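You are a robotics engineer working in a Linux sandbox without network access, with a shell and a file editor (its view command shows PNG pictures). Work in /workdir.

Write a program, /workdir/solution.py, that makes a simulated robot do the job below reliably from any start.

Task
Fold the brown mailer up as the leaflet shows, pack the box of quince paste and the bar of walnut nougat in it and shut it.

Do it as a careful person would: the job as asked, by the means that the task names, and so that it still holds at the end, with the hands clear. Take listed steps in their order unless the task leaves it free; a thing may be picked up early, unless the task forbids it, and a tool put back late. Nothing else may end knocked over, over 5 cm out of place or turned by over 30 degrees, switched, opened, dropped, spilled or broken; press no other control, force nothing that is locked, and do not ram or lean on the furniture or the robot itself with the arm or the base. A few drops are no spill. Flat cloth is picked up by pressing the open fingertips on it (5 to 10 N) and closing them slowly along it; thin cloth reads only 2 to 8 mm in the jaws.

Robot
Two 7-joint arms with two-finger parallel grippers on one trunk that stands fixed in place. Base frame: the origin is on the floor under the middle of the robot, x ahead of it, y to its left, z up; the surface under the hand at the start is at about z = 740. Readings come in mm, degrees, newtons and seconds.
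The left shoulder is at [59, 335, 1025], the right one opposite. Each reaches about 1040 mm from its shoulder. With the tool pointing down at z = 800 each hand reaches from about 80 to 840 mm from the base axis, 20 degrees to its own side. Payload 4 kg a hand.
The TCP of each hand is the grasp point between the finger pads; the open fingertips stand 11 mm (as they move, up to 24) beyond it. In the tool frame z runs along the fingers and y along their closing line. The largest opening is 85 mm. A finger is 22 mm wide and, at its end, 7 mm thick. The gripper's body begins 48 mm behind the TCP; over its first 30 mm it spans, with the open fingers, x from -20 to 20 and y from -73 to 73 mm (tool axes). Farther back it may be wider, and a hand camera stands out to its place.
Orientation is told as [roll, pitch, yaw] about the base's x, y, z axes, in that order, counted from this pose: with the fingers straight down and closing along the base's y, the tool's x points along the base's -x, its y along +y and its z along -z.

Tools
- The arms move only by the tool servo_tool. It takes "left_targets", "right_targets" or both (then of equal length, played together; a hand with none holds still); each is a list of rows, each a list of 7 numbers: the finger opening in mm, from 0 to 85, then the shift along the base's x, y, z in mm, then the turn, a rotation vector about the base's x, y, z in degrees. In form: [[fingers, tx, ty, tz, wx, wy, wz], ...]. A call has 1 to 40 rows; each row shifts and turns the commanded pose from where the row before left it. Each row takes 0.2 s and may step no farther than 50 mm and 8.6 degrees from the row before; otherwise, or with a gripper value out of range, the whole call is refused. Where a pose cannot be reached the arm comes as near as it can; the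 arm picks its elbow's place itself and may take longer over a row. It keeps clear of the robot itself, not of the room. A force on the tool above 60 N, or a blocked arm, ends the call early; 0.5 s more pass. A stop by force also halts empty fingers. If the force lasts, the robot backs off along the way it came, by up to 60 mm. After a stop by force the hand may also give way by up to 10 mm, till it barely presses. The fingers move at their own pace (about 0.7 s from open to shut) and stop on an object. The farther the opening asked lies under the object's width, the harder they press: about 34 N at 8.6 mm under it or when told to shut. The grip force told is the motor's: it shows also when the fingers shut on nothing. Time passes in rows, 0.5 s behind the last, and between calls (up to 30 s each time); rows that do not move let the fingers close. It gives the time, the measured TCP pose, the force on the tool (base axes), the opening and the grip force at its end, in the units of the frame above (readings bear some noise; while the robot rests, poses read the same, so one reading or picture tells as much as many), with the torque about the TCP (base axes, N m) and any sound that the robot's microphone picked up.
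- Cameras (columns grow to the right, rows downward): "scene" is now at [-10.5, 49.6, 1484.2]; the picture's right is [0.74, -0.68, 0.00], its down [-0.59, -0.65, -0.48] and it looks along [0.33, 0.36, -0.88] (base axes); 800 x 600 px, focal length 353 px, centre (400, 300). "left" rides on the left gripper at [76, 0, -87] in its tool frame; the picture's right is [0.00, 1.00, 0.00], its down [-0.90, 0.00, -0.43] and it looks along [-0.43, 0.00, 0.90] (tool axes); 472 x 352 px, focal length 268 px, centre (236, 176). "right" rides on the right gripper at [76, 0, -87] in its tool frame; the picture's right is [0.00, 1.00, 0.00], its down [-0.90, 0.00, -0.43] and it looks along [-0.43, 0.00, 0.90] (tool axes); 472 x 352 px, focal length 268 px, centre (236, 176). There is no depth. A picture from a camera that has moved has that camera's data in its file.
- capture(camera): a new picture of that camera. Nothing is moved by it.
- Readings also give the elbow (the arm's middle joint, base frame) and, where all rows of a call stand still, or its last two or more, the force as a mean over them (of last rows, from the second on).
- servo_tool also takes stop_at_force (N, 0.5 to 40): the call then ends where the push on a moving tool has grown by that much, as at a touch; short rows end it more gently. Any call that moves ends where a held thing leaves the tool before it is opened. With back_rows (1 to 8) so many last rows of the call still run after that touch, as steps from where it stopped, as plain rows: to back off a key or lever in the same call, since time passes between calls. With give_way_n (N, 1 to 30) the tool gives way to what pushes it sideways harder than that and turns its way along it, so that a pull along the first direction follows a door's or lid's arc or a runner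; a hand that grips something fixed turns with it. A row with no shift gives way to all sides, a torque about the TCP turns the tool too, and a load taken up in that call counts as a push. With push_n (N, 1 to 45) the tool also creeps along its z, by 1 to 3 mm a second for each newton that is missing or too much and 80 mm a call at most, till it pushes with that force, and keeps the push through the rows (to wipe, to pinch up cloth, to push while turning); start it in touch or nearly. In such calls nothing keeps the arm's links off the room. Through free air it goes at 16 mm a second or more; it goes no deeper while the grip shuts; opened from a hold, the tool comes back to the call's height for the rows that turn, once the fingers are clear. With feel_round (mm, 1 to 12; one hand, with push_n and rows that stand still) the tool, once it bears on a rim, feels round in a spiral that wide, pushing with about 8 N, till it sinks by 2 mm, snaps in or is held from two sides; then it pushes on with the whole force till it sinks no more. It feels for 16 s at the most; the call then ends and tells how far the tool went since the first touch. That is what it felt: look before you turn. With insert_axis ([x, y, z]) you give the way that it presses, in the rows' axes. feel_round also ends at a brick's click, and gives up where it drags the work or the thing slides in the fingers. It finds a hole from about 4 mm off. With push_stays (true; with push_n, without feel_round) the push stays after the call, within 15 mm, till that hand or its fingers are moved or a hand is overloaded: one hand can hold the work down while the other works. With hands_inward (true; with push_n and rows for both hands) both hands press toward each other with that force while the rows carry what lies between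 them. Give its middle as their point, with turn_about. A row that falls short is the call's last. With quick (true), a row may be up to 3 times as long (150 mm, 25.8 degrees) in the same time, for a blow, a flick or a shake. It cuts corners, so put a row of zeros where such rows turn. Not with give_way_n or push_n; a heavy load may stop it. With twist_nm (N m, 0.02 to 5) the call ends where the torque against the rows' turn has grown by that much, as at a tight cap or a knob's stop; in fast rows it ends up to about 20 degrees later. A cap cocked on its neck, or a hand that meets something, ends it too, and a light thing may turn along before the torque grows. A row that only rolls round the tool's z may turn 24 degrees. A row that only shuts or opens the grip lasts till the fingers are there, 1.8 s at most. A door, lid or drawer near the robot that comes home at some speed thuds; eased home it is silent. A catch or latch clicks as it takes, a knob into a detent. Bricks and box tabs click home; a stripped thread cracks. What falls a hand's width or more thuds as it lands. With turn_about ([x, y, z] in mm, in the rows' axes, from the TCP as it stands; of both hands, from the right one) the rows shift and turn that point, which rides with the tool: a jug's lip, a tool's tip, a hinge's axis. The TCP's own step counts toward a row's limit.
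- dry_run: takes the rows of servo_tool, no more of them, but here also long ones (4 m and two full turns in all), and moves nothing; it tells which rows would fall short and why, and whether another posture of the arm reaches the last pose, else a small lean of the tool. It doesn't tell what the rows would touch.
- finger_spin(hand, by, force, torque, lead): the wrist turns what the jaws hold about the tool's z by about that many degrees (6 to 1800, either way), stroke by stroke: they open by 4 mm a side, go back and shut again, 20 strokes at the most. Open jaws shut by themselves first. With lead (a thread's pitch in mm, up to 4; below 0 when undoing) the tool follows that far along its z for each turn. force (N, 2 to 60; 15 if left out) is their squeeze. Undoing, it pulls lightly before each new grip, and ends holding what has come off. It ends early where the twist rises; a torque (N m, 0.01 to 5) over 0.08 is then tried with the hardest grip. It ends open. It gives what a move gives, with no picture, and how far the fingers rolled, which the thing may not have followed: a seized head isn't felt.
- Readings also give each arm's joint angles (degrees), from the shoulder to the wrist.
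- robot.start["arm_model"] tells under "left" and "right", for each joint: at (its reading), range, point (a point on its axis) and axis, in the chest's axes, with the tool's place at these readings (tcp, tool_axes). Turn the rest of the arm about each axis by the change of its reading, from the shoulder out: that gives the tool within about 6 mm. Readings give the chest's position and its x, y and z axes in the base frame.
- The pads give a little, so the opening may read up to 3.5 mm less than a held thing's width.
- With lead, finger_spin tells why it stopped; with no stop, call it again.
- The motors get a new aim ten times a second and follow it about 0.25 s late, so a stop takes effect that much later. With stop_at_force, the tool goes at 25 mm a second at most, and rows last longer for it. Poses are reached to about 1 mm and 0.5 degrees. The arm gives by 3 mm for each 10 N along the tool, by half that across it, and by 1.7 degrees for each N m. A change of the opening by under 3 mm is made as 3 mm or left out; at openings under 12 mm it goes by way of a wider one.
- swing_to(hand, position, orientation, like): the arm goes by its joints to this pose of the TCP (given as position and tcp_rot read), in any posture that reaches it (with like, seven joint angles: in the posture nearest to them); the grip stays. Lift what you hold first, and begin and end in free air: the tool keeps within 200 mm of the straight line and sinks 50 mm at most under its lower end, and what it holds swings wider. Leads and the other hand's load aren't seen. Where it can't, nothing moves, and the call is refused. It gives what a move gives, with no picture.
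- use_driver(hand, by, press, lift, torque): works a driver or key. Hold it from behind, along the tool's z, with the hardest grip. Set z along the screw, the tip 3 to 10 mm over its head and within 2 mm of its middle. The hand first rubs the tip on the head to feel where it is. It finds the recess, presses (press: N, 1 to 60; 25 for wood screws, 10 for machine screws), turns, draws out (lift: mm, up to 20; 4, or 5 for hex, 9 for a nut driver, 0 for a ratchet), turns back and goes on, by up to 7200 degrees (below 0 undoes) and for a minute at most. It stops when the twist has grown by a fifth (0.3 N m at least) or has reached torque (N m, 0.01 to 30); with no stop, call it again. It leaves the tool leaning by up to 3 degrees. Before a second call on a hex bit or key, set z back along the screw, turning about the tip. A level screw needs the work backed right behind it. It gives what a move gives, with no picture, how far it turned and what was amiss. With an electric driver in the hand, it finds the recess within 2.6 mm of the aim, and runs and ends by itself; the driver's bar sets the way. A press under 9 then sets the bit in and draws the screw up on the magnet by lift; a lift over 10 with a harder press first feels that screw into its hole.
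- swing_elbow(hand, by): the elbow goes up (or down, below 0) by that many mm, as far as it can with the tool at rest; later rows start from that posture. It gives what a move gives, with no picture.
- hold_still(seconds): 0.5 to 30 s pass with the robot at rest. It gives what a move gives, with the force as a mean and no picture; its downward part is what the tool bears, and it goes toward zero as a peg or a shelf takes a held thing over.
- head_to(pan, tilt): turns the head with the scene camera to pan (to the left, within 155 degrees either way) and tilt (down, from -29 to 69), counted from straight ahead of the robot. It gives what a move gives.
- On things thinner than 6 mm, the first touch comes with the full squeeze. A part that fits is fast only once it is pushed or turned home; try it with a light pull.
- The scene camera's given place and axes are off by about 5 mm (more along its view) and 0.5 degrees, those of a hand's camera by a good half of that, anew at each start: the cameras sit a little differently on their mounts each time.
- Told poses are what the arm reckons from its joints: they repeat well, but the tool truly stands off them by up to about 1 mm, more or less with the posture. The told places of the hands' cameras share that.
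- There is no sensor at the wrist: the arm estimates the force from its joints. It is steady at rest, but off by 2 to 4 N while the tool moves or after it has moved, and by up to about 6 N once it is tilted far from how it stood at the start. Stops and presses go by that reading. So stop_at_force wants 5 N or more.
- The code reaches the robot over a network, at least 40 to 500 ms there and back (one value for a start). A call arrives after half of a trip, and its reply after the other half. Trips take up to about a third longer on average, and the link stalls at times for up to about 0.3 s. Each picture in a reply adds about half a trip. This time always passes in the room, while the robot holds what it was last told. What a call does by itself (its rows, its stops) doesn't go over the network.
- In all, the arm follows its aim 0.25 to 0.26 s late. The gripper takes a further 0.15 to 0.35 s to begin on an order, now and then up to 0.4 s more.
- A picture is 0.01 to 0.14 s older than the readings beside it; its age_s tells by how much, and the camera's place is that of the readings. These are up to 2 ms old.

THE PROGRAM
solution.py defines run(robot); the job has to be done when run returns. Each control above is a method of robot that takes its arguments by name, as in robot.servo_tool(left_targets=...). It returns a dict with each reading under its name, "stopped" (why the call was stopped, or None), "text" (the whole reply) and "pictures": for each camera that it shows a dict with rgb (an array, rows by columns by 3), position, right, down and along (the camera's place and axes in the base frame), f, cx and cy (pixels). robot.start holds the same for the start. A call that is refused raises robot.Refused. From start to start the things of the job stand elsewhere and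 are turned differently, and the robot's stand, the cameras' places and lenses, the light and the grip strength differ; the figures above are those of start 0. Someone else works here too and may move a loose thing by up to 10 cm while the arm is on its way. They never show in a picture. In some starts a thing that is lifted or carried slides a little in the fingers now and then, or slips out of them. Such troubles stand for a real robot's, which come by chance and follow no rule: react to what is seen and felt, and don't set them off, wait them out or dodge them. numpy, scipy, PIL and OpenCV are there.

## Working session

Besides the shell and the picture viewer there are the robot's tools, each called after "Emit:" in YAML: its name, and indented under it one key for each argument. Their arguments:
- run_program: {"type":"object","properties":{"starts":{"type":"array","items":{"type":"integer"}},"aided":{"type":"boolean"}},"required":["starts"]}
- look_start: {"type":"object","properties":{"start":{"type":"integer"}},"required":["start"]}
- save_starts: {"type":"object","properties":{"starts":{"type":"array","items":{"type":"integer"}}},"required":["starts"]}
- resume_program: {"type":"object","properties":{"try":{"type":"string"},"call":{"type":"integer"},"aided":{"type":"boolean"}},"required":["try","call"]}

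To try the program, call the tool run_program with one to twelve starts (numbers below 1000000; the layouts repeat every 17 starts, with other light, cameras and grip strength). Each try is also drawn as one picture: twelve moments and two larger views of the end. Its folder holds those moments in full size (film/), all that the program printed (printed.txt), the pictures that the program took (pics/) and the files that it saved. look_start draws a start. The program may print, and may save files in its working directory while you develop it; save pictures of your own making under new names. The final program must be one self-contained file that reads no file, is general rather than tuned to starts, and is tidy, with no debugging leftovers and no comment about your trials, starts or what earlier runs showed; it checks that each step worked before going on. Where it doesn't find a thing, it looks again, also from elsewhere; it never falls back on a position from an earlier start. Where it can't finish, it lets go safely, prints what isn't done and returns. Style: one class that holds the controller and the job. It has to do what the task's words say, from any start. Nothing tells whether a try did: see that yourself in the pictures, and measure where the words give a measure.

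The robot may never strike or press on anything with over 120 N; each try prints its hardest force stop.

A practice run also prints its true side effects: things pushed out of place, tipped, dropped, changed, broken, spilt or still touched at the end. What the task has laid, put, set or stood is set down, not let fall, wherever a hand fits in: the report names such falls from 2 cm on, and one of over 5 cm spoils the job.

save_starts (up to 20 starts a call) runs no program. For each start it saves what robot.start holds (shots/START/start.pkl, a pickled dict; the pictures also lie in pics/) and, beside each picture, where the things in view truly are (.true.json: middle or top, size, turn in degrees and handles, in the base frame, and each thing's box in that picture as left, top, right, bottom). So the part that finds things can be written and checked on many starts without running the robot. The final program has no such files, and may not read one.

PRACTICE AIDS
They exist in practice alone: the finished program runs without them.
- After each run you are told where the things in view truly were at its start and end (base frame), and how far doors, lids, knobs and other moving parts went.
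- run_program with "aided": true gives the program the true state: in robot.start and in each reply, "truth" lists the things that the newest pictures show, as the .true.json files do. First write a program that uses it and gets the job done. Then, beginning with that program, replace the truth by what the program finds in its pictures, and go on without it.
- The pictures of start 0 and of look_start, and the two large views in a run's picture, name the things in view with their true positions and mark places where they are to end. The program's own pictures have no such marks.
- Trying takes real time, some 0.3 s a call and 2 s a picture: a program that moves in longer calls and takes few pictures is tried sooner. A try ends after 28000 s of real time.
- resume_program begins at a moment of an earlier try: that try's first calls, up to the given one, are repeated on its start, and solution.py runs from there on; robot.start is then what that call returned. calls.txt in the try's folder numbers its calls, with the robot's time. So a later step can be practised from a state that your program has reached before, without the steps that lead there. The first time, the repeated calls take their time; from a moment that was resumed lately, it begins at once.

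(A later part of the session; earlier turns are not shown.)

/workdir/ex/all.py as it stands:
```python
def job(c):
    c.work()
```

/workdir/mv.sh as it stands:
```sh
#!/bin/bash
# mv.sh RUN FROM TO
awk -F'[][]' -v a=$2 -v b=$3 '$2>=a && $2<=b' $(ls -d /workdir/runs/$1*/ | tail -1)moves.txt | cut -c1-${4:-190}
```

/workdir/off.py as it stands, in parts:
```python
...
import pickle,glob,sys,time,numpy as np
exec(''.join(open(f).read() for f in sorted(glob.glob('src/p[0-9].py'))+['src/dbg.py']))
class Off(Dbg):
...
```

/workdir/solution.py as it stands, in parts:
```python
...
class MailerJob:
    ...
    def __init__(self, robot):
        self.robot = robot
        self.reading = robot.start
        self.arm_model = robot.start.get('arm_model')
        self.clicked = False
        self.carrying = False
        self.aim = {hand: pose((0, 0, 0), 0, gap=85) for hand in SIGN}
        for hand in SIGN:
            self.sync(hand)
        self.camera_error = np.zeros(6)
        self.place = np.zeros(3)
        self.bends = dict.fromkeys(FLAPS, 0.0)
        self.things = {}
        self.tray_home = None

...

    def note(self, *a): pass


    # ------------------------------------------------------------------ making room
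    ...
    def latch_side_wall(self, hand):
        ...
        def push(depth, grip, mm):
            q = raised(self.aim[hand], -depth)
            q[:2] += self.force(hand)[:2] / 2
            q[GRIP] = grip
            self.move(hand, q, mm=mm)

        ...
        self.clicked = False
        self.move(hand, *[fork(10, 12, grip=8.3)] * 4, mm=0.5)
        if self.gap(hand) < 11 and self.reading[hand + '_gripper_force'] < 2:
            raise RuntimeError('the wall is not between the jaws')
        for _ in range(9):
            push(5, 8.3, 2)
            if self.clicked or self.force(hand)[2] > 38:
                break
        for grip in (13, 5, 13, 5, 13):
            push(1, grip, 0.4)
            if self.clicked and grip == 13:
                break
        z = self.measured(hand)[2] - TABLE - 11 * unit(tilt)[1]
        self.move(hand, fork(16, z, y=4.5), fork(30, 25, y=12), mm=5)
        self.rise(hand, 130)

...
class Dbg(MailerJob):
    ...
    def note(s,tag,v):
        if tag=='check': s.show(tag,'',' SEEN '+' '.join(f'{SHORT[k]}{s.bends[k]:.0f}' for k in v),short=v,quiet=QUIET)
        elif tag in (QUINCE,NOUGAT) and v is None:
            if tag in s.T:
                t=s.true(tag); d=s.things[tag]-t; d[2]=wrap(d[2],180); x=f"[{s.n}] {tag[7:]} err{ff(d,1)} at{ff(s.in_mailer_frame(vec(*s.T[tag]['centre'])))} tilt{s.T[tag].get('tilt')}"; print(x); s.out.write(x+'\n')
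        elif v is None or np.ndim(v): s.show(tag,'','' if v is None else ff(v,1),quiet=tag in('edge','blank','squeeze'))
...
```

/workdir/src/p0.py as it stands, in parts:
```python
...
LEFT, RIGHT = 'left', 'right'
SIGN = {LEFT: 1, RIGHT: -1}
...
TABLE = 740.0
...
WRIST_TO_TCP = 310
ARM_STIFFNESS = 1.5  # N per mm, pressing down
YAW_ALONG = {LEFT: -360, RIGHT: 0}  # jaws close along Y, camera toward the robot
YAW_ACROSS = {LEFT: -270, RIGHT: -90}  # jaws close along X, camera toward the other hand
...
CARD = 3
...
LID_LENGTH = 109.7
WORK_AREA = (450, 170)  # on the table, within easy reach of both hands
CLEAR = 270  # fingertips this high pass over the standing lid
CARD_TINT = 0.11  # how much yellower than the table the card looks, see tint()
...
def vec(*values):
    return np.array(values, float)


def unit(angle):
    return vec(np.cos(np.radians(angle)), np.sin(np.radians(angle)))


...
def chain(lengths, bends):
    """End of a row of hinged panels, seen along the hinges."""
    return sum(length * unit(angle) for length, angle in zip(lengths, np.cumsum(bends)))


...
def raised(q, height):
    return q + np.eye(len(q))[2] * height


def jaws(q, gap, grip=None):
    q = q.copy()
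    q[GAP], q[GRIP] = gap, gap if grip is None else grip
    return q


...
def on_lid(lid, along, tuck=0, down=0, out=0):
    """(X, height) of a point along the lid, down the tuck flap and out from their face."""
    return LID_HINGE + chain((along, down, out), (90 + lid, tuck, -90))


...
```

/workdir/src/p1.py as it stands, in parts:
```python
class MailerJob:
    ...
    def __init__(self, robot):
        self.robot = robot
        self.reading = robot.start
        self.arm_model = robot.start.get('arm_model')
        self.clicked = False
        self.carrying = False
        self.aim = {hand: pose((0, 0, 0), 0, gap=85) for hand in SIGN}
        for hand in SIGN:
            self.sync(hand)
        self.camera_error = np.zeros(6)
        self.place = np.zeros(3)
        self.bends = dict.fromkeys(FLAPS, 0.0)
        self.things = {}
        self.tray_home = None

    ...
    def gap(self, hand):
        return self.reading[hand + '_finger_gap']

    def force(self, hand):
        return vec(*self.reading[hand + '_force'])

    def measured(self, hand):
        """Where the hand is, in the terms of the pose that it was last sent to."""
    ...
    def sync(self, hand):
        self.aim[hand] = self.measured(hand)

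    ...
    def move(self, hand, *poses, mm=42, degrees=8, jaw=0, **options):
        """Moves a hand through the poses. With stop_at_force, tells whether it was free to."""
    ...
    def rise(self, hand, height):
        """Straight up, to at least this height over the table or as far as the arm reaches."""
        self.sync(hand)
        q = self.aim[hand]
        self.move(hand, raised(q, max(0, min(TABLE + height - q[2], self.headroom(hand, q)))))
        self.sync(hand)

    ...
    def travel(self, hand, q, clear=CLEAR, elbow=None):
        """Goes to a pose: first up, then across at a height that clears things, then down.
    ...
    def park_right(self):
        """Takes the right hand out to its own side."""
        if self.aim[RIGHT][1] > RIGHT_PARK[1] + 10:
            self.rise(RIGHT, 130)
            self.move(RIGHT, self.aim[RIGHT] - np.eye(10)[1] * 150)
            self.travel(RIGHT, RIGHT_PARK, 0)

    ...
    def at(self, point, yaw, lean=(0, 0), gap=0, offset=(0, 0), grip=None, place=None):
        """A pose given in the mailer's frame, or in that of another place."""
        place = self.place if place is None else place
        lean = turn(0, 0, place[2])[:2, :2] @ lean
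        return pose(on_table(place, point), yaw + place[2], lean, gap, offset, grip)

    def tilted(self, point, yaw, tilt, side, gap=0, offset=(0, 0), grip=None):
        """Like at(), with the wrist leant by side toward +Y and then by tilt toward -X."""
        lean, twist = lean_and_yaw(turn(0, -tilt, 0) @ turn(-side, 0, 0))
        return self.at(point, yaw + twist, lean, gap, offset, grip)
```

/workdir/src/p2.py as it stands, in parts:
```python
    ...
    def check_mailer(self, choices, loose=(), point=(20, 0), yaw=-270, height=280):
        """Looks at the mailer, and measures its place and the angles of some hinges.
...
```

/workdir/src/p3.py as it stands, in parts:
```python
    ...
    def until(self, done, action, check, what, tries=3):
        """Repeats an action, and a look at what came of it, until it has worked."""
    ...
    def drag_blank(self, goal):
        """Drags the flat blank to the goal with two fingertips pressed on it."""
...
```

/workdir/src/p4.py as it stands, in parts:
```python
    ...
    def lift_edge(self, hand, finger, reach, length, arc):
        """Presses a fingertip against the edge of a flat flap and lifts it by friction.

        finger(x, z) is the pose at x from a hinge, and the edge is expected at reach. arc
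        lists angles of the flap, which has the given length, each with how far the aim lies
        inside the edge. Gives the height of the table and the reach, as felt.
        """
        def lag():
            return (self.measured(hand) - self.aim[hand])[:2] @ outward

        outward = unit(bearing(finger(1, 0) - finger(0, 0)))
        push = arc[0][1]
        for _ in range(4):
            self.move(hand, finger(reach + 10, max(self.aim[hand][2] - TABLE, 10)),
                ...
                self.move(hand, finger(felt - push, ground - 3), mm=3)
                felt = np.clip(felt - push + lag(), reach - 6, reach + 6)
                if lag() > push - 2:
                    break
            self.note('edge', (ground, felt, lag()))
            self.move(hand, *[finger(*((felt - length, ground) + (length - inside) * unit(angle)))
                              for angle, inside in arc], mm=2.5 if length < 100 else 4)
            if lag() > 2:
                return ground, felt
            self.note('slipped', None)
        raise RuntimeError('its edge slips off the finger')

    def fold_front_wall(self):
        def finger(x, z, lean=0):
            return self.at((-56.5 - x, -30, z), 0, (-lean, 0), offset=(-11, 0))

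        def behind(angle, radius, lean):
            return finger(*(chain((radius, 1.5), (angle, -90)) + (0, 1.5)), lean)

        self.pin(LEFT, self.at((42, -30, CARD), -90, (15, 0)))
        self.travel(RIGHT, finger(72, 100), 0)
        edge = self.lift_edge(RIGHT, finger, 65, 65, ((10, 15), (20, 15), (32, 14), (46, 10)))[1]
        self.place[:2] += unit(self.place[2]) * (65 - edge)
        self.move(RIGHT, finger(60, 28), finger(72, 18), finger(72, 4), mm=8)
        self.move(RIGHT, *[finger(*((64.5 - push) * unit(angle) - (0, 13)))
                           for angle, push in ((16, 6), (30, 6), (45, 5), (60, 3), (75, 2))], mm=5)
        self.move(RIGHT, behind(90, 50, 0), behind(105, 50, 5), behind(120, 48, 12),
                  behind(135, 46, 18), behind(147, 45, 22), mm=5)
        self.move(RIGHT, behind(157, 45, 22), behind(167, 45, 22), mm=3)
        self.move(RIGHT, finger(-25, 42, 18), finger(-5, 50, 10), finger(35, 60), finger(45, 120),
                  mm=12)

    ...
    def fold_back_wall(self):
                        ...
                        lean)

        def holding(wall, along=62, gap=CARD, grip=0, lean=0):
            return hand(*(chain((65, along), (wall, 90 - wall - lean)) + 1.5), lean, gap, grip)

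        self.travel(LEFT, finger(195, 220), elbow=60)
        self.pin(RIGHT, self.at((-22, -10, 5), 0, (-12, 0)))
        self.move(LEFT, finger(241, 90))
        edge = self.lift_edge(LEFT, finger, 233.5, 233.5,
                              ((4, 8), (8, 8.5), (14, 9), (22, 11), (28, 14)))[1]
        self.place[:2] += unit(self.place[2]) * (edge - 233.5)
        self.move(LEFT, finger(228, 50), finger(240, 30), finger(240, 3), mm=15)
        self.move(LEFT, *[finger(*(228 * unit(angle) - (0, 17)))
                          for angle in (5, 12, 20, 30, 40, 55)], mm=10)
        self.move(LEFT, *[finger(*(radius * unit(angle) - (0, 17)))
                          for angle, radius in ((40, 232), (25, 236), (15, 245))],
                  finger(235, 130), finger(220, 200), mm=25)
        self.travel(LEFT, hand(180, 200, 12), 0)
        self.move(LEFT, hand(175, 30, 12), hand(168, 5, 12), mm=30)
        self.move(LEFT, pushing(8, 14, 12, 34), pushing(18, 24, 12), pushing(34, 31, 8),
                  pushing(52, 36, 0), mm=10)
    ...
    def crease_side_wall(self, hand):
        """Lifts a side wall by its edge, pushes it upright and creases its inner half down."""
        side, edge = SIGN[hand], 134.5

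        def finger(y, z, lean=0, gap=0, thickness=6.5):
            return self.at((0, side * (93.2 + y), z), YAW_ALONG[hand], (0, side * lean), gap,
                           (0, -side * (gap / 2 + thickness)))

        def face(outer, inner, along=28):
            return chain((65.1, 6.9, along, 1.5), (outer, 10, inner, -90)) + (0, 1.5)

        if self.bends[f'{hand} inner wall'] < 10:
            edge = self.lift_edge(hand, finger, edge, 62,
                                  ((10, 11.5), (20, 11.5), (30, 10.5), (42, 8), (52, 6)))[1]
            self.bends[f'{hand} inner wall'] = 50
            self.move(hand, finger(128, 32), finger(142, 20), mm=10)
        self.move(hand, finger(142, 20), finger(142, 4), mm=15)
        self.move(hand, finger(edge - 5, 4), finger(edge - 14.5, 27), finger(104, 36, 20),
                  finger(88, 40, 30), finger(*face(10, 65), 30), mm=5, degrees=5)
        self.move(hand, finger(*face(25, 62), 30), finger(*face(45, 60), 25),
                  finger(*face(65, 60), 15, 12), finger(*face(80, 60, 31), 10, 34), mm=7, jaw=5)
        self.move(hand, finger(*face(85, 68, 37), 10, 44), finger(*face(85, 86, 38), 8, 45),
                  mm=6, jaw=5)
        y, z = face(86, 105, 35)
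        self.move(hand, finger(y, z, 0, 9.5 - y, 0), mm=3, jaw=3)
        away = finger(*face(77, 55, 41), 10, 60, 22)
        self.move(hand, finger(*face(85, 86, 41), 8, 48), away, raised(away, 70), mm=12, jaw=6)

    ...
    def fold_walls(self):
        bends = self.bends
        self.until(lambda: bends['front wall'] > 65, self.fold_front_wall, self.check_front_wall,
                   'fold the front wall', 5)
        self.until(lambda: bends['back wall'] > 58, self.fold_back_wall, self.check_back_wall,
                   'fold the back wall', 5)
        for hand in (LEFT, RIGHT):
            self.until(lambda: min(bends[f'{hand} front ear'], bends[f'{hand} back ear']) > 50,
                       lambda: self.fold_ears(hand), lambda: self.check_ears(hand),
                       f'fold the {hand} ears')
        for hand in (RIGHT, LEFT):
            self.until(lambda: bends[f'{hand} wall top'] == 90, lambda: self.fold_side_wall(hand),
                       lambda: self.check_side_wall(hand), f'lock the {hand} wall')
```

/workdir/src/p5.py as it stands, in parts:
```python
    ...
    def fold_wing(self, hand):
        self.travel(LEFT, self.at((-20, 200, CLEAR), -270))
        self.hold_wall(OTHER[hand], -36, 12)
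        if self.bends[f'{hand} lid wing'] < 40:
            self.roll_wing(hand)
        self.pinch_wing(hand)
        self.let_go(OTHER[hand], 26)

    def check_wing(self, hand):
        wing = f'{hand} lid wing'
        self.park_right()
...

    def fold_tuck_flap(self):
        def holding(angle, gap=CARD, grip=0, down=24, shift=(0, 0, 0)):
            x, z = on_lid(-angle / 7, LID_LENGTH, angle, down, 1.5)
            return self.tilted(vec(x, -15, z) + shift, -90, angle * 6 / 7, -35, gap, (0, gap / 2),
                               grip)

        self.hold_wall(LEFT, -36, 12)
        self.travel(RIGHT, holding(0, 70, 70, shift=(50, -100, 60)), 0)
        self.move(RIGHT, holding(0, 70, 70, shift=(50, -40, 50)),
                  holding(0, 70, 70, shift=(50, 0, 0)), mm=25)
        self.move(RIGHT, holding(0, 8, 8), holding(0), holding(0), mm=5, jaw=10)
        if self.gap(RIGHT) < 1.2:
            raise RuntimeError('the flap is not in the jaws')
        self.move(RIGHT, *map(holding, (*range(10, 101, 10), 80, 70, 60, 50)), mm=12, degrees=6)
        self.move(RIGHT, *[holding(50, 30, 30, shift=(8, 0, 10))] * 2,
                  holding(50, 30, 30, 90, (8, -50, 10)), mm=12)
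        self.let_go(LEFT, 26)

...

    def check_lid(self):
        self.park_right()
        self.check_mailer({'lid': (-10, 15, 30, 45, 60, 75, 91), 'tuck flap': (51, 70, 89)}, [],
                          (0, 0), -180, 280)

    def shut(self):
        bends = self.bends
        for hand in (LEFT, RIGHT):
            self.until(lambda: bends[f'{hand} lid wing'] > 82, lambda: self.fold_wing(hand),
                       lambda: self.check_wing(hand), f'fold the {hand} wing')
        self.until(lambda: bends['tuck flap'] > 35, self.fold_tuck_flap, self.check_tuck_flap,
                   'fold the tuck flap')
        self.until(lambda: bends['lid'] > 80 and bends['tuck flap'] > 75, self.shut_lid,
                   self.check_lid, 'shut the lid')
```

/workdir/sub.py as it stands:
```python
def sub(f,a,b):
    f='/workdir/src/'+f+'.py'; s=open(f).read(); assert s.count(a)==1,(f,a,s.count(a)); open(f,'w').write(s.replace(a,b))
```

```bash
cd /workdir && python - <<'E'
from sub import sub
s=open('src/p5.py').read()
a=s.index("    def fold_tuck_flap"); b=s.index("    def check_lid")
s=s[:a]+'''    def hold_rim(self, hand):
        """Holds the box down from the side, by the top of a wall, clear of the lid's way."""
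        def on_rim(z, out=0):
            return self.at((-5, SIGN[hand] * (89.5 + out), z), YAW_ACROSS[hand],
                           (0, SIGN[hand] * 84), 44, (-11, 0))

        self.travel(hand, on_rim(130, 70), 0)
        self.move(hand, on_rim(80, 10), on_rim(76), mm=25)
        self.move(hand, on_rim(54), mm=3)
        if self.measured(hand)[2] < TABLE + 61:
            raise RuntimeError(f'the fingers missed the {hand} wall')

    def leave_rim(self, hand):
        self.move(hand, raised(self.aim[hand], 30), mm=10)
        self.move(hand, raised(self.aim[hand], 60) + np.eye(10)[1] * SIGN[hand] * 70)

    def crease_tuck_flap(self):
        """Bends the tuck flap in the jaws. A lid that stands half shut is bent back by it."""
        def holding(lid, flap, gap=CARD, grip=0, down=24, aside=0):
            x, z = on_lid(lid, LID_LENGTH, flap, down)
            return self.tilted((x, -15 - aside, z), -90, max(0, lid + flap), -35, gap, grip=grip)

        now = self.bends['lid'], self.bends['tuck flap']
        bent, sprung_back = (-14 - max(0, now[0] + 10) / 2, 104), (-7, 52)
        self.hold_rim(LEFT)
        self.travel(RIGHT, holding(*now, 55, 55, 84, 100), 0)
        self.move(RIGHT, holding(*now, 55, 55, 74, 40), holding(*now, 55, 55), mm=25)
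        self.move(RIGHT, holding(*now, 8, 8), *[holding(*now)] * 3, mm=5, jaw=10)
        if self.gap(RIGHT) < 1.2:
            raise RuntimeError('the flap is not in the jaws')
        way = *np.linspace(now, bent, 11), *np.linspace(bent, sprung_back, 5)
        self.move(RIGHT, *[holding(*angles) for angles in way], mm=12, degrees=6)
        self.move(RIGHT, *[holding(*sprung_back, 30, 30)] * 2,
                  holding(*sprung_back, 30, 30, 90, 50), mm=12)
        self.leave_rim(LEFT)

    def check_tuck_flap(self):
        self.park_right()
        self.check_mailer({'tuck flap': (-8, 10, 30, 50), 'lid': range(-25, 60, 15)}, [], (60, 0),
                          -270, 300)

    def fold_tuck_flap(self):
        self.until(lambda: self.bends['tuck flap'] > 35 and self.bends['lid'] < 8,
                   self.crease_tuck_flap, self.check_tuck_flap, 'fold the tuck flap')

    def lower_lid(self):
        """A finger on the tuck flap steers it behind the front wall; then the lid is pressed."""
        def on_flap(lid, flap, tilt, gap, out=0, higher=0):
            x, z = on_lid(lid, LID_LENGTH, flap, 34, 1.5 + out)
            finger = 7 if lid + flap - tilt < 90 else 0
            return self.tilted((x, 0, z + higher), -270, tilt, 15, gap, (0, gap / 2 + finger))

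        def on_top(x, z, tilt):
            return self.tilted((x, 0, z), -270, tilt, 15, 60, (0, -30))

        self.hold_rim(RIGHT)
        self.travel(LEFT, on_flap(-8, 45, 0, 60, 10, 60))
        self.move(LEFT, on_flap(-8, 45, 0, 60, 10), mm=25)
        way = [on_flap(*stage) for stage in (
            (-5, 54, 0, 60), (15, 63, 0, 60), (28, 73, 0, 60), (38, 85, 5, 60), (46, 102, 10, 55),
            (50, 118, 15, 50), (58, 119, 18, 48), (64, 115, 20, 48), (70, 108, 22, 48))]
        way += [on_top(-8, 93, 22), on_top(-12, 84, 18), on_top(-12, 74, 12)]
        for q in way:
            if not self.move(LEFT, q, mm=5, jaw=4, degrees=4, stop_at_force=15):
                self.bends.update({f'{hand} lid wing': 66 for hand in SIGN})
                raise RuntimeError('a flap caught on a wall')
        self.move(LEFT, on_top(-12, 63, 10), mm=3, stop_at_force=15)
        self.rise(LEFT, 170)
        self.leave_rim(RIGHT)

'''+s[b:]
a=s.index("    def shut(self)")
s=s[:a]+'''    def close_lid(self):
        if self.bends['lid'] > 8:
            self.fold_tuck_flap()
        for hand in (LEFT, RIGHT):
            self.until(lambda: self.bends[f'{hand} lid wing'] > 82, lambda: self.fold_wing(hand),
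                       lambda: self.check_wing(hand), f'fold the {hand} wing')
        self.fold_tuck_flap()
        self.lower_lid()

    def shut(self):
        self.until(lambda: self.bends['lid'] > 80 and self.bends['tuck flap'] > 75, self.close_lid,
                   self.check_lid, 'shut the lid')

'''
open('src/p5.py','w').write(s)
sub('p5',"'tuck flap': (51, 70, 89)}","'tuck flap': (40, 55, 89)}")
sub('p1',"""        self.sync(hand)
        self.move(hand, raised(self.aim[hand], max(0, self.force(hand)[2]) / ARM_STIFFNESS))
""","""        self.sync(hand)
        for _ in range(3):
            if self.force(hand)[2] > 6:
                self.move(hand, raised(self.aim[hand], self.force(hand)[2] / ARM_STIFFNESS))
""")
sub('p0',"ARM_STIFFNESS = 1.5  # N per mm, pressing down","ARM_STIFFNESS = 2.5  # N per mm at the most, pressing down")
sub('p4',"""        edge = self.lift_edge(LEFT, finger, 233.5, 233.5,
                              ((4, 8), (8, 8.5), (14, 9), (22, 11), (28, 14)))[1]
        self.place[:2] += unit(self.place[2]) * (edge - 233.5)
        self.move(LEFT, finger(228, 50), finger(240, 30), finger(240, 3), mm=15)
""","""        if chain((65, 168), (self.bends['back wall'], self.bends['lid']))[1] < 18:
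            edge = self.lift_edge(LEFT, finger, 233.5, 233.5,
                                  ((4, 8), (8, 8.5), (14, 9), (22, 11), (28, 14)))
            self.place[:2] += unit(self.place[2]) * (edge - 233.5)
            self.move(LEFT, finger(228, 50), mm=15)
        self.move(LEFT, finger(240, 30), finger(240, 3), mm=15)
""")
sub('p4',"(46, 10)))[1]","(46, 10)))")
sub('p4',"(52, 6)))[1]","(52, 6)))")
sub('p4',"return ground, felt","return felt")
sub('p4',"inside the edge. Gives the height of the table and the reach, as felt.","inside the edge. Gives the reach as it was felt.")
sub('p4',"""        self.until(lambda: bends['back wall'] > 58""","""        if self.blank_spot[0] > FARTHEST_BLANK:
            self.drag_blank(vec(FARTHEST_BLANK - 10, *self.blank_spot[1:]))
        self.until(lambda: bends['back wall'] > 58""")
sub('p0',"CLEAR = 270","FARTHEST_BLANK = 410  # beyond this x the left arm is too stretched to lift the lid's edge\nCLEAR = 270")
E
./mk all
```

```text
(no output)
```

Emit:
run_program:
  starts: [4,3]
  aided: true

```text
start 4: the program ran to its end; ended at 1131 s after 421 calls; force stops 0; side effects: none; picture: runs/096_start4/film.png
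truly, at the start (base frame, mm): brown mailer middle [404.0, 585.0, 741.0], turned -81.0 degrees; box of quince paste middle [480.0, 243.0, 753.0], turned -135.0 degrees; brown mailer inside top [408.0, 585.0, 743.0], turned -81.0 degrees; bar of walnut nougat middle [402.0, 147.0, 753.0], turned -124.0 degrees; brown mailer right outer wall middle [424.0, 460.0, 741.0], turned to -0.0 degrees (shut 90.0, open 0.0); brown mailer right wall top middle [430.0, 425.0, 741.0], turned to 0.0 degrees (shut 90.0, open 0.0); brown mailer right inner wall middle [435.0, 390.0, 741.0], turned to 0.0 degrees (shut 90.0, open 0.0); brown mailer right back ear middle [509.0, 485.0, 741.0], turned to 0.0 degrees (shut 90.0, open 0.0); brown mailer right front ear middle [336.0, 457.0, 741.0], turned to -0.0 degrees (shut 90.0, open 0.0); brown mailer back wall middle [492.0, 599.0, 741.0], turned to -0.0 degrees (shut 90.0, open 0.0); brown mailer front wall middle [317.0, 571.0, 741.0], turned to 0.0 degrees (shut 90.0, open 0.0); brown mailer right lid wing middle [595.0, 508.0, 741.0], turned to 0.0 degrees (shut 90.0, open 0.0); walnut sweets tray middle [437.0, 190.0, 746.0], turned 141.0 degrees; brown mailer lid middle [578.0, 613.0, 741.0], turned to -0.0 degrees (shut 90.0, open 0.0); brown mailer left outer wall middle [384.0, 709.0, 741.0], turned to -0.0 degrees (shut 90.0, open 0.0); brown mailer left back ear middle [472.0, 712.0, 741.0], turned to 0.0 degrees (shut 90.0, open 0.0)
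truly, at the end (base frame, mm): walnut sweets tray middle [436.0, 192.0, 746.0], turned 141.0 degrees; brown mailer right wall top middle [486.0, 402.0, 807.0], turned to 87.6 degrees (shut 90.0, open 0.0); brown mailer right outer wall middle [487.0, 399.0, 774.0], turned to 89.6 degrees (shut 90.0, open 0.0); brown mailer right lid wing middle [487.0, 410.0, 782.0], turned to 89.3 degrees (shut 90.0, open 0.0); brown mailer lid middle [480.0, 492.0, 806.0], turned to 90.1 degrees (shut 90.0, open 0.0); brown mailer front wall middle [423.0, 488.0, 774.0], turned to 89.4 degrees (shut 90.0, open 0.0); brown mailer back wall middle [535.0, 497.0, 774.0], turned to 90.8 degrees (shut 90.0, open 0.0); brown mailer left wall top middle [473.0, 582.0, 806.0], turned to 91.1 degrees (shut 90.0, open 0.0)
truly, parts that move: brown mailer right outer wall turns from 90 (shut) to 0 (open) degrees: -0 at the start, -0 to 98.3 on the way, 89.6 at the end; brown mailer right wall top turns from 90 (shut) to 0 (open) degrees: 0 at the start, 0 to 93.3 on the way, 87.6 at the end; brown mailer right inner wall turns from 90 (shut) to 0 (open) degrees: 0 at the start, 0 to 123.1 on the way, 91.7 at the end; brown mailer right back ear turns from 90 (shut) to 0 (open) degrees: 0 at the start, -21.5 to 152.9 on the way, 89.5 at the end; brown mailer right front ear turns from 90 (shut) to 0 (open) degrees: -0 at the start, -37.2 to 158.7 on the way, 89.5 at the end; brown mailer back wall turns from 90 (shut) to 0 (open) degrees: -0 at the start, -0 to 145.2 on the way, 90.8 at the end; brown mailer front wall turns from 90 (shut) to 0 (open) degrees: 0 at the start, 0 to 150.2 on the way, 89.4 at the end; brown mailer right lid wing turns from 90 (shut) to 0 (open) degrees: 0 at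 the start, -6.2 to 172 on the way, 89.3 at the end
[11] spots | d(2,2,-0) (250.0,-74.0,403.0,245.0,0.0)
[46] calibrated | d(0.1,1.4,-0.9) (1.3,-5.1,0.1,-0.4,0.2,-0.3)
[68] check | d(1.1,0.8,-1.0) F79 lfe-20 SEEN F81 lfe-18
[102] check | d(-0.2,-0.8,-0.9) B69 F79 L-15 T1 SEEN B70 L-16 F81 T1
[123] check | d(-0.8,-0.1,-1.1) B63 F74 lbe79 lfe82 L-17 SEEN lbe78 lfe78 F76 B65 L-17
[144] check | d(-0.4,1.6,-0.6) B61 F71 rbe78 rfe83 L-22 SEEN rbe77 rfe76 F73 B62 L-22
[197] check | d(-1.7,2.0,-0.3) L-20 T1 SEEN L-23 T3
[244] check | d(-2.1,1.7,-0.7) L-20 T1 SEEN L-21 T3
[264] quince paste err(1.0,0.5,0.1) at(7,-228,13) tilt0
[277] check | d(-1.6,1.7,-0.6) L-20 SEEN L-21
[277] quince paste err(-0.0,0.4,-0.9) at(25,9,12) tilt0
[280] walnut nougat err(-0.5,-0.5,0.1) at(-115,-226,13) tilt0
[282] walnut nougat err(-0.8,-0.3,0.2) at(-115,-226,13) tilt0
[293] check | d(-1.9,1.4,-0.4) L-22 SEEN L-23
[293] quince paste err(-1.0,1.6,1.1) at(25,10,12) tilt0
[293] walnut nougat err(-0.1,6.1,0.7) at(-24,-22,12) tilt0
[326] check | d(1.4,0.9,-1.4) L-15 lW93 T-1 SEEN lW93 L-18 T5
[356] check | d(0.7,1.1,-0.6) L-14 rW93 T-1 SEEN rW93 L-17 T7
[371] check | d(0.2,3.2,-0.3) L-9 T50 SEEN T48 L-8
[399] check | d(-0.5,0.5,-1.3) L92 T88 SEEN L91 T89
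[409] check | d(-1.1,0.5,-1.7) L90 T90 SEEN L92 T56
The mailer is folded up, packed and shut.

start 3: the program ran to its end; ended at 1283 s after 461 calls; force stops 0; side effects: none; picture: runs/096_start3/film.png
truly, at the start (base frame, mm): brown mailer middle [519.0, 579.0, 741.0], turned -136.0 degrees; box of quince paste middle [590.0, 233.0, 753.0], turned -72.0 degrees; brown mailer inside top [522.0, 576.0, 743.0], turned -136.0 degrees; bar of walnut nougat middle [641.0, 120.0, 753.0], turned -61.0 degrees; brown mailer back wall middle [580.0, 514.0, 741.0], turned to -0.0 degrees (shut 90.0, open 0.0); brown mailer right outer wall middle [428.0, 492.0, 741.0], turned to -0.0 degrees (shut 90.0, open 0.0); brown mailer front wall middle [458.0, 643.0, 741.0], turned to 0.0 degrees (shut 90.0, open 0.0); brown mailer right back ear middle [496.0, 436.0, 741.0], turned to 0.0 degrees (shut 90.0, open 0.0); brown mailer right front ear middle [375.0, 563.0, 741.0], turned to -0.0 degrees (shut 90.0, open 0.0); brown mailer right wall top middle [402.0, 467.0, 741.0], turned to 0.0 degrees (shut 90.0, open 0.0); brown mailer right inner wall middle [376.0, 443.0, 741.0], turned to 0.0 degrees (shut 90.0, open 0.0); brown mailer left outer wall middle [610.0, 666.0, 741.0], turned to -0.0 degrees (shut 90.0, open 0.0); brown mailer left back ear middle [663.0, 595.0, 741.0], turned to 0.0 degrees (shut 90.0, open 0.0); brown mailer lid middle [641.0, 451.0, 741.0], turned to -0.0 degrees (shut 90.0, open 0.0); brown mailer left front ear middle [542.0, 722.0, 741.0], turned to -0.0 degrees (shut 90.0, open 0.0); brown mailer right lid wing middle [564.0, 378.0, 741.0], turned to 0.0 degrees (shut 90.0, open 0.0)
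truly, at the end (base frame, mm): walnut sweets tray middle [619.0, 172.0, 746.0], turned -156.0 degrees; brown mailer right wall top middle [498.0, 382.0, 807.0], turned to 79.6 degrees (shut 90.0, open 0.0); brown mailer right outer wall middle [498.0, 379.0, 774.0], turned to 89.7 degrees (shut 90.0, open 0.0); brown mailer right lid wing middle [499.0, 390.0, 781.0], turned to 89.2 degrees (shut 90.0, open 0.0); brown mailer lid middle [495.0, 472.0, 805.0], turned to 90.9 degrees (shut 90.0, open 0.0); brown mailer back wall middle [550.0, 475.0, 774.0], turned to 90.8 degrees (shut 90.0, open 0.0); brown mailer front wall middle [437.0, 470.0, 774.0], turned to 89.5 degrees (shut 90.0, open 0.0)
truly, parts that move: brown mailer back wall turns from 90 (shut) to 0 (open) degrees: -0 at the start, -0 to 143.7 on the way, 90.8 at the end; brown mailer right outer wall turns from 90 (shut) to 0 (open) degrees: -0 at the start, -0 to 98 on the way, 89.7 at the end; brown mailer front wall turns from 90 (shut) to 0 (open) degrees: 0 at the start, 0 to 150.1 on the way, 89.5 at the end; brown mailer right back ear turns from 90 (shut) to 0 (open) degrees: 0 at the start, -17.8 to 152.1 on the way, 89.5 at the end; brown mailer right front ear turns from 90 (shut) to 0 (open) degrees: -0 at the start, -36.8 to 158.2 on the way, 89.5 at the end; brown mailer right wall top turns from 90 (shut) to 0 (open) degrees: 0 at the start, 0 to 84.6 on the way, 79.6 at the end; brown mailer right inner wall turns from 90 (shut) to 0 (open) degrees: 0 at the start, 0 to 122.3 on the way, 99.6 at the end; brown mailer left outer wall turns from 90 (shut) to 0 (open) degrees: -0 at the start, -0 to 90.4 on the way, 89.6 at the end
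[11] spots | d(2,2,-0) (302.0,-74.0,455.0,245.0,0.0)
[19] slide:729 l(519.9,-182.5,6.2) F(1,0,1) g4.0/33.6 | d(2,2,-0)  !!Noneleft hand out of reach, approached as far as the arm can: row 31 (row 31: joint 4 at its end (1 is at the shoulder); short by 8.0 mm and 0.0 degrees)
[72] calibrated | d(-0.5,1.5,-0.2) (-0.5,-3.9,2.3,-0.3,0.1,-0.0)
[94] check | d(-0.0,-0.4,0.1) F79 lfe-20 SEEN F81 lfe-16
[139] check | d(-0.4,0.5,-0.6) B68 F78 L-15 T1 SEEN B68 L-15 F81 T-0
[160] check | d(-0.7,-0.4,-0.7) B61 F74 lbe79 lfe81 L-17 SEEN lbe80 lfe77 F76 B62 L-18
[181] check | d(-0.5,2.0,0.2) B62 F70 rbe77 rfe80 L-20 SEEN rbe77 rfe76 F72 B62 L-19
[234] check | d(-0.1,0.6,-0.2) L-20 T1 SEEN L-25 T3
[280] check | d(-2.4,1.5,0.2) L-20 T1 SEEN L-21 T4
[300] quince paste err(0.1,1.0,0.3) at(-130,-229,13) tilt0
[313] check | d(-2.1,1.5,0.1) L-20 SEEN L-21
[313] quince paste err(-0.6,1.0,-1.0) at(27,9,12) tilt0
[316] walnut nougat err(-0.5,-1.0,-0.0) at(-6,-230,13) tilt0
[318] walnut nougat err(0.4,-1.0,0.2) at(-6,-230,13) tilt0
[331] check | d(-1.4,1.1,-0.4) L-21 SEEN L-23
[331] quince paste err(-0.0,1.2,1.1) at(28,9,12) tilt0
[331] walnut nougat err(-0.3,0.2,-0.4) at(-23,-20,12) tilt0
[364] check | d(1.2,1.4,-0.7) L-16 lW94 T-1 SEEN lW93 L-17 T1
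[394] check | d(1.5,0.3,0.0) L-15 rW93 T-1 SEEN rW93 L-16 T3
[409] check | d(-0.0,2.6,0.2) L-10 T50 SEEN T47 L-8
[437] check | d(0.9,1.1,-0.1) L92 T88 SEEN L91 T89
[447] check | d(-2.4,0.9,-1.2) L91 T89 SEEN L91 T89
The mailer is folded up, packed and shut.
```

View /workdir/runs/096_start3/film.png

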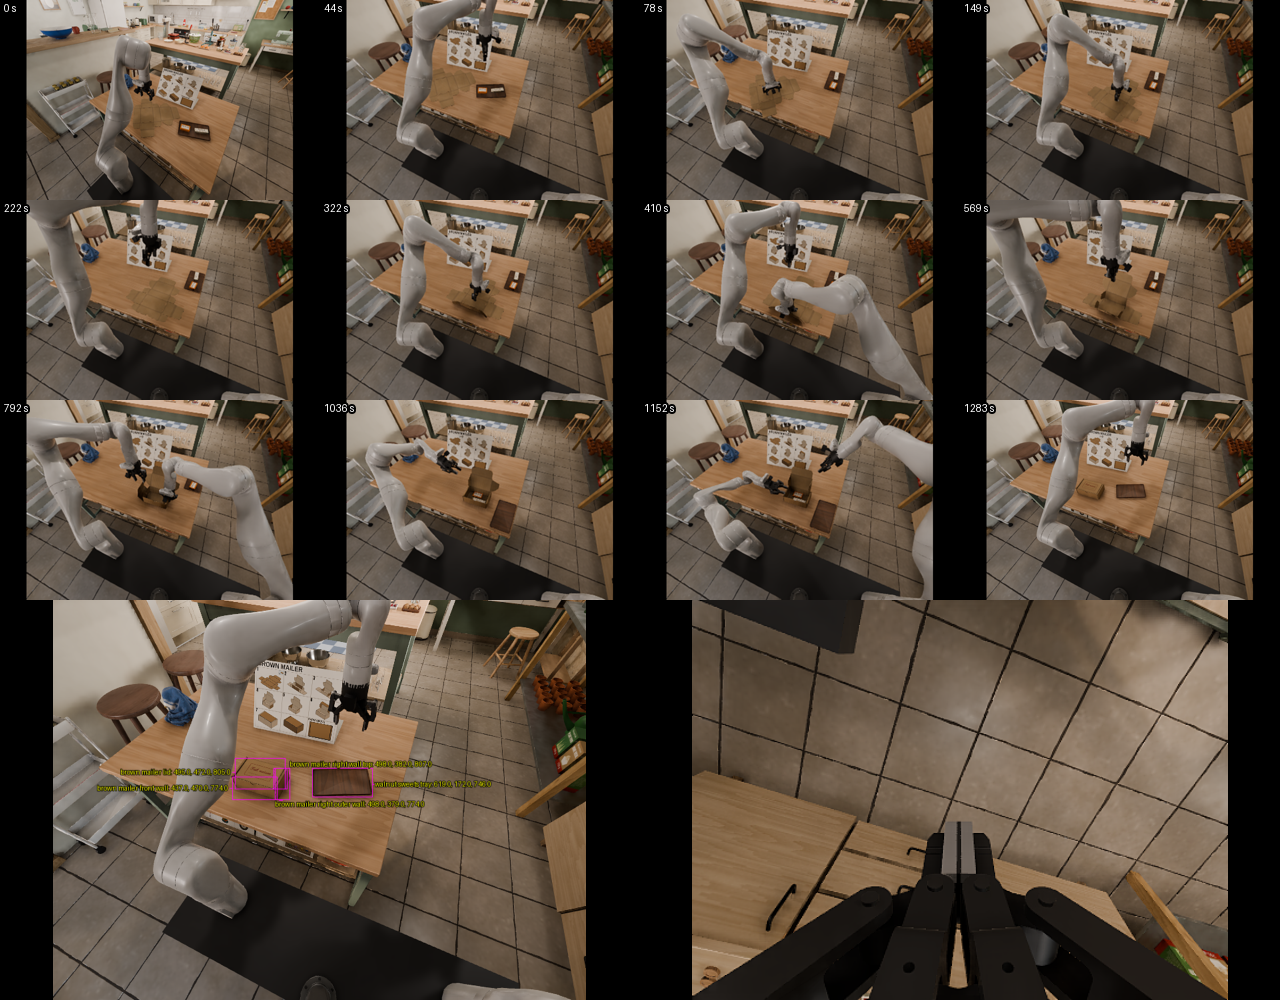

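```bash
cd /workdir; ./mv.sh 096_start3 214 227 150 | sed -E 's/ [lr][fb]e-?[0-9]+//g'; grep -o "^\[[0-9]*\] [a-z_]*\|rT[0-9]*" runs/096_start3/moves.txt | awk '/^\[/{l=$0} /^rT/{if($0!=p)print l,$0; p=$0}' | tail -22 | tr '\n' ';'; echo; ./mv.sh 096_start3 409 436 150 | grep -v "park\|look\|swing"
```

```text
[215] latch_side_wall:1027 l(2.2,97.9,169.9) F(0,-1,2) g18.9/0.2 | d(-2,2,0) B85 F91 rO90 rT51 rI122
[215] latch_side_wall:1027 l(2.2,97.9,169.9) F(0,-1,2) g18.9/0.2 | d(-2,2,0) B85 F91 rO90 rT51 rI122
[216] latch_side_wall:1029 r(27.4,-94.3,19.9) F(1,2,2) g10.0/3.3 | d(-3,1,1) B81 F85 rO90 rT59 rI120
[217] latch_side_wall:1033 r(27.5,-94.1,19.7) F(-2,-1,9) g10.0/4.9 | d(-3,1,1) B81 F85 rO90 rT59 rI120
[218] latch_side_wall:1033 r(27.5,-94.0,19.3) F(-1,-2,16) g10.0/4.5 | d(-3,1,1) B81 F85 rO90 rT60 rI119
[219] latch_side_wall:1033 r(27.9,-94.1,18.5) F(-1,-2,24) g10.0/4.6 | d(-3,1,1) B82 F83 rO90 rT65 rI114
[220] latch_side_wall:1033 r(27.8,-93.7,18.0) F(-2,-3,30) g10.0/5.4 | d(-3,2,1) B82 F82 rO90 rT67 rI112
[221] latch_side_wall:1033 r(27.6,-93.6,17.0) F(-0,-2,35) g10.0/4.9 | d(-3,2,1) B82 F82 rO90 rT71 rI108
[222] latch_side_wall:1033 r(27.4,-93.5,16.2) F(-1,-3,44) g10.0/5.9 | d(-3,2,1) B83 F83 rO90 rT77 rI102
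[223] latch_side_wall:1037 r(27.1,-92.4,14.7) F(-0,-3,41) g13.7/0.7 | d(-4,1,1) B83 F83 rO90 rT84 rI96 heard: click, click
[224] latch_side_wall:1041 r(27.7,-105.9,31.1) F(1,1,-3) g29.6/0.0 | d(-5,-0,1) B87 F87 rO90 rT85 rI95
[225] latch_side_wall:1042 r(27.4,-106.2,130.5) F(1,0,-4) g29.6/0.1 | d(-5,-0,1) B87 F87 rO90 rT85 rI95
[226] park_right:338 r(27.4,-105.8,129.8) F(1,0,-4) g29.6/0.1 | d(-5,-0,1) B87 F87 rO90 rT85 rI95
[227] park_right:339 r(36.3,-255.3,130.3) F(1,0,-2) g29.6/0.0 | d(-5,-0,1) B87 rO90 rT85 rI95
[196] crease_side_wall rT7;[197] crease_side_wall rT24;[198] crease_side_wall rT51;[199] crease_side_wall rT23;[209] latch_side_wall rT24;[210] latch_side_wall rT44;[211] latch_side_wall rT45;[212] latch_side_wall rT50;[213] latch_side_wall rT52;[215] latch_side_wall rT51;[216] latch_side_wall rT59;[218] latch_side_wall rT60;[219] latch_side_wall rT65;[220] latch_side_wall rT67;[221] latch_side_wall rT71;[222] latch_side_wall rT77;[223] latch_side_wall rT84;[224] latch_side_wall rT85;[239] hold_wall rT84;[270] let_go rT83;[354] let_go rT82;[442] push_box_to rT80;
[409] check | d(-0.0,2.6,0.2) L-10 T50 SEEN T47 L-8
[410] hold_rim:1270 r(-4.9,-159.5,129.8) F(-1,4,-2) g44.5/0.1 | d(-0,3,0) rT82 rI97 T50
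[411] hold_rim:1271 r(-5.0,-89.0,75.8) F(-1,3,-2) g44.5/0.0 | d(-0,3,0) rT82 rI97 T50
[412] hold_rim:1272 r(-5.0,-88.9,67.7) F(-2,2,19) g44.5/0.0 | d(-0,3,0) rT82 rI97 T50
[413] lower_lid:1320 l(61.7,-0.3,269.6) F(1,2,1) g60.5/0.0 | d(-0,3,0) rT82 rI97 T50
[414] lower_lid:1321 l(61.0,0.3,208.9) F(2,-0,2) g60.5/0.1 | d(-0,3,0) rT82 rI97 T50
[415] lower_lid:1327 l(42.4,0.3,199.2) F(1,1,2) g60.5/0.7 | d(-0,3,0) rT82 rI97 L-5 T53
[416] lower_lid:1327 l(-3.8,1.1,181.3) F(0,-2,2) g60.5/0.1 | d(-0,3,0) rT82 rI97 L14 T65
[417] lower_lid:1327 l(-27.5,0.9,159.3) F(1,0,2) g60.5/0.0 | d(-0,3,0) rT82 rI97 L31 T66
[418] lower_lid:1327 l(-40.2,0.7,137.1) F(-1,1,5) g60.8/1.3 | d(-0,3,0) rT82 rI97 L42 T79
[419] lower_lid:1327 l(-42.7,0.7,115.7) F(-2,1,5) g56.0/2.3 | d(-0,3,0) rT82 rI97 L51 T97
[420] lower_lid:1327 l(-37.8,0.7,105.0) F(-4,2,4) g50.8/3.0 | d(-0,3,0) rT82 rI97 L58 T114
[421] lower_lid:1327 l(-41.6,0.7,91.0) F(-4,0,3) g48.4/2.2 | d(-0,3,0) rT82 rI97 L66 T116
[422] lower_lid:1327 l(-45.2,0.4,80.9) F(-4,1,3) g48.4/1.8 | d(-0,3,0) rT82 rI97 L71 T111
[423] lower_lid:1327 l(-50.4,-0.1,70.2) F(-1,2,2) g48.0/1.5 | d(-0,3,0) rT82 rI97 L76 T103
[424] lower_lid:1327 l(-8.6,0.3,93.2) F(0,-0,1) g59.5/0.0 | d(-0,3,0) rT82 rI97 L76 T100
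[425] lower_lid:1327 l(-11.9,0.3,85.6) F(-0,-0,3) g60.1/1.3 | d(-0,3,0) rT82 rI97 L77 T100
[426] lower_lid:1327 l(-11.8,0.3,75.9) F(0,-1,4) g60.1/0.4 | d(-0,3,0) rT82 rI97 L85 T94
[427] lower_lid:1330 l(-11.2,0.3,66.8) F(-0,1,9) g60.5/2.7 | d(-0,3,0) rT82 rI97 L92 T88
[428] lower_lid:1331 l(-12.0,0.3,166.1) F(0,0,0) g59.5/0.0 | d(-0,3,0) rT82 rI97 L92 T88
[429] leave_rim:1277 r(-4.5,-88.9,83.6) F(-1,5,-3) g44.5/0.0 | d(-0,3,0) rT82 rI97 L92 T88
[430] leave_rim:1278 r(-7.5,-159.8,143.4) F(-1,3,-3) g44.5/0.1 | d(-0,3,0) rT82 rI97 L92 T88
```

```bash
cd /workdir && python - <<'E'
from sub import sub
sub('p4',"""        for grip in (13, 5, 13, 5, 13):
            push(1, grip, 0.4)
            if self.clicked and grip == 13:
                break
""","""        for grip in (13, 5, 13, 5, 13):  # the tabs find their slots as the jaws work the wall
            push(1, grip, 0.4)
            if self.clicked and grip == 13:
                push(np.clip((48 - self.force(hand)[2]) / ARM_STIFFNESS, 0, 4), grip, 1)
                break
""")
sub('p5',"max(0, lid + flap), -35, gap, grip=grip)","np.clip(lid + flap, 0, 92), -35, gap,\n                               grip=grip)")
s=open('src/p5.py').read()
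a=s.index("    def lower_lid"); b=s.index("    def check_lid")
s=s[:a]+'''    def ease_lid(self, poses):
        """Takes the left hand through the poses, as long as the lid gives way to it."""
        for q in poses:
            if not self.move(LEFT, q, mm=5, jaw=4, degrees=4, stop_at_force=15):
                self.bends.update({f'{hand} lid wing': 66 for hand in SIGN})
                raise RuntimeError('a flap caught on a wall')

    def tuck_in(self):
        """A finger on the tuck flap lowers the lid and steers the flap behind the front wall."""
        def on_flap(lid, flap, tilt, gap, out=0, higher=0):
            x, z = on_lid(lid, LID_LENGTH, flap, 34, 1.5 + out)
            finger = 7 if lid + flap - tilt < 90 else 0
            return self.tilted((x, 0, z + higher), -270, tilt, 15, gap, (0, gap / 2 + finger))

        self.travel(LEFT, on_flap(-8, 45, 0, 60, 10, 60))
        self.move(LEFT, on_flap(-8, 45, 0, 60, 10), mm=25)
        self.ease_lid([on_flap(*stage) for stage in (
            (-5, 54, 0, 60), (15, 63, 0, 60), (28, 73, 0, 60), (38, 85, 5, 60), (46, 102, 10, 55),
            (50, 118, 15, 50), (58, 119, 18, 48), (64, 115, 20, 48), (70, 108, 22, 48))])

'''+s[b:]
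a=s.index("    def close_lid(self)")
s=s[:a]+'''    def close_lid(self):
        def on_top(x, z, tilt):
            return self.tilted((x, 0, z), -270, tilt, 15, 60, (0, -30))

        if self.bends['lid'] < 65:
            if self.bends['lid'] > 8:
                self.fold_tuck_flap()
            for hand in (LEFT, RIGHT):
                self.until(lambda: self.bends[f'{hand} lid wing'] > 82,
                           lambda: self.fold_wing(hand), lambda: self.check_wing(hand),
                           f'fold the {hand} wing')
            self.fold_tuck_flap()
            self.hold_rim(RIGHT)
            self.tuck_in()
        else:
            self.hold_rim(RIGHT)
            self.travel(LEFT, on_top(-8, 120, 22))
        self.ease_lid([on_top(-8, 93, 22), on_top(-12, 84, 18), on_top(-12, 74, 12)])
        self.move(LEFT, on_top(-12, 63, 10), mm=3, stop_at_force=15)
        self.rise(LEFT, 170)
        self.leave_rim(RIGHT)

    def shut(self):
        self.until(lambda: self.bends['lid'] > 84, self.close_lid, self.check_lid, 'shut the lid')

'''
open('src/p5.py','w').write(s)
E
cat > mkfinal <<'E'
#!/bin/bash
cd /workdir; python - <<'P'
import re,glob
s=''.join(open(f).read() for f in sorted(glob.glob('src/p[0-9].py')))
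s=s.replace("    def note(self, *a): pass\n\n","")
s=re.sub(r"^ *self\.note\(.*\n","",s,flags=re.M).replace("robot.start.get('arm_model')","robot.start['arm_model']")
open('solution.py','w').write(s.rstrip()+'\n')
P
python -m py_compile solution.py; wc -l solution.py; awk 'length>100{print FNR": long"}' solution.py
E
chmod +x mkfinal; ./mkfinal; echo 'QUIET=True' >> ex/all.py; ./mk all
```

```text
1389 solution.py
```

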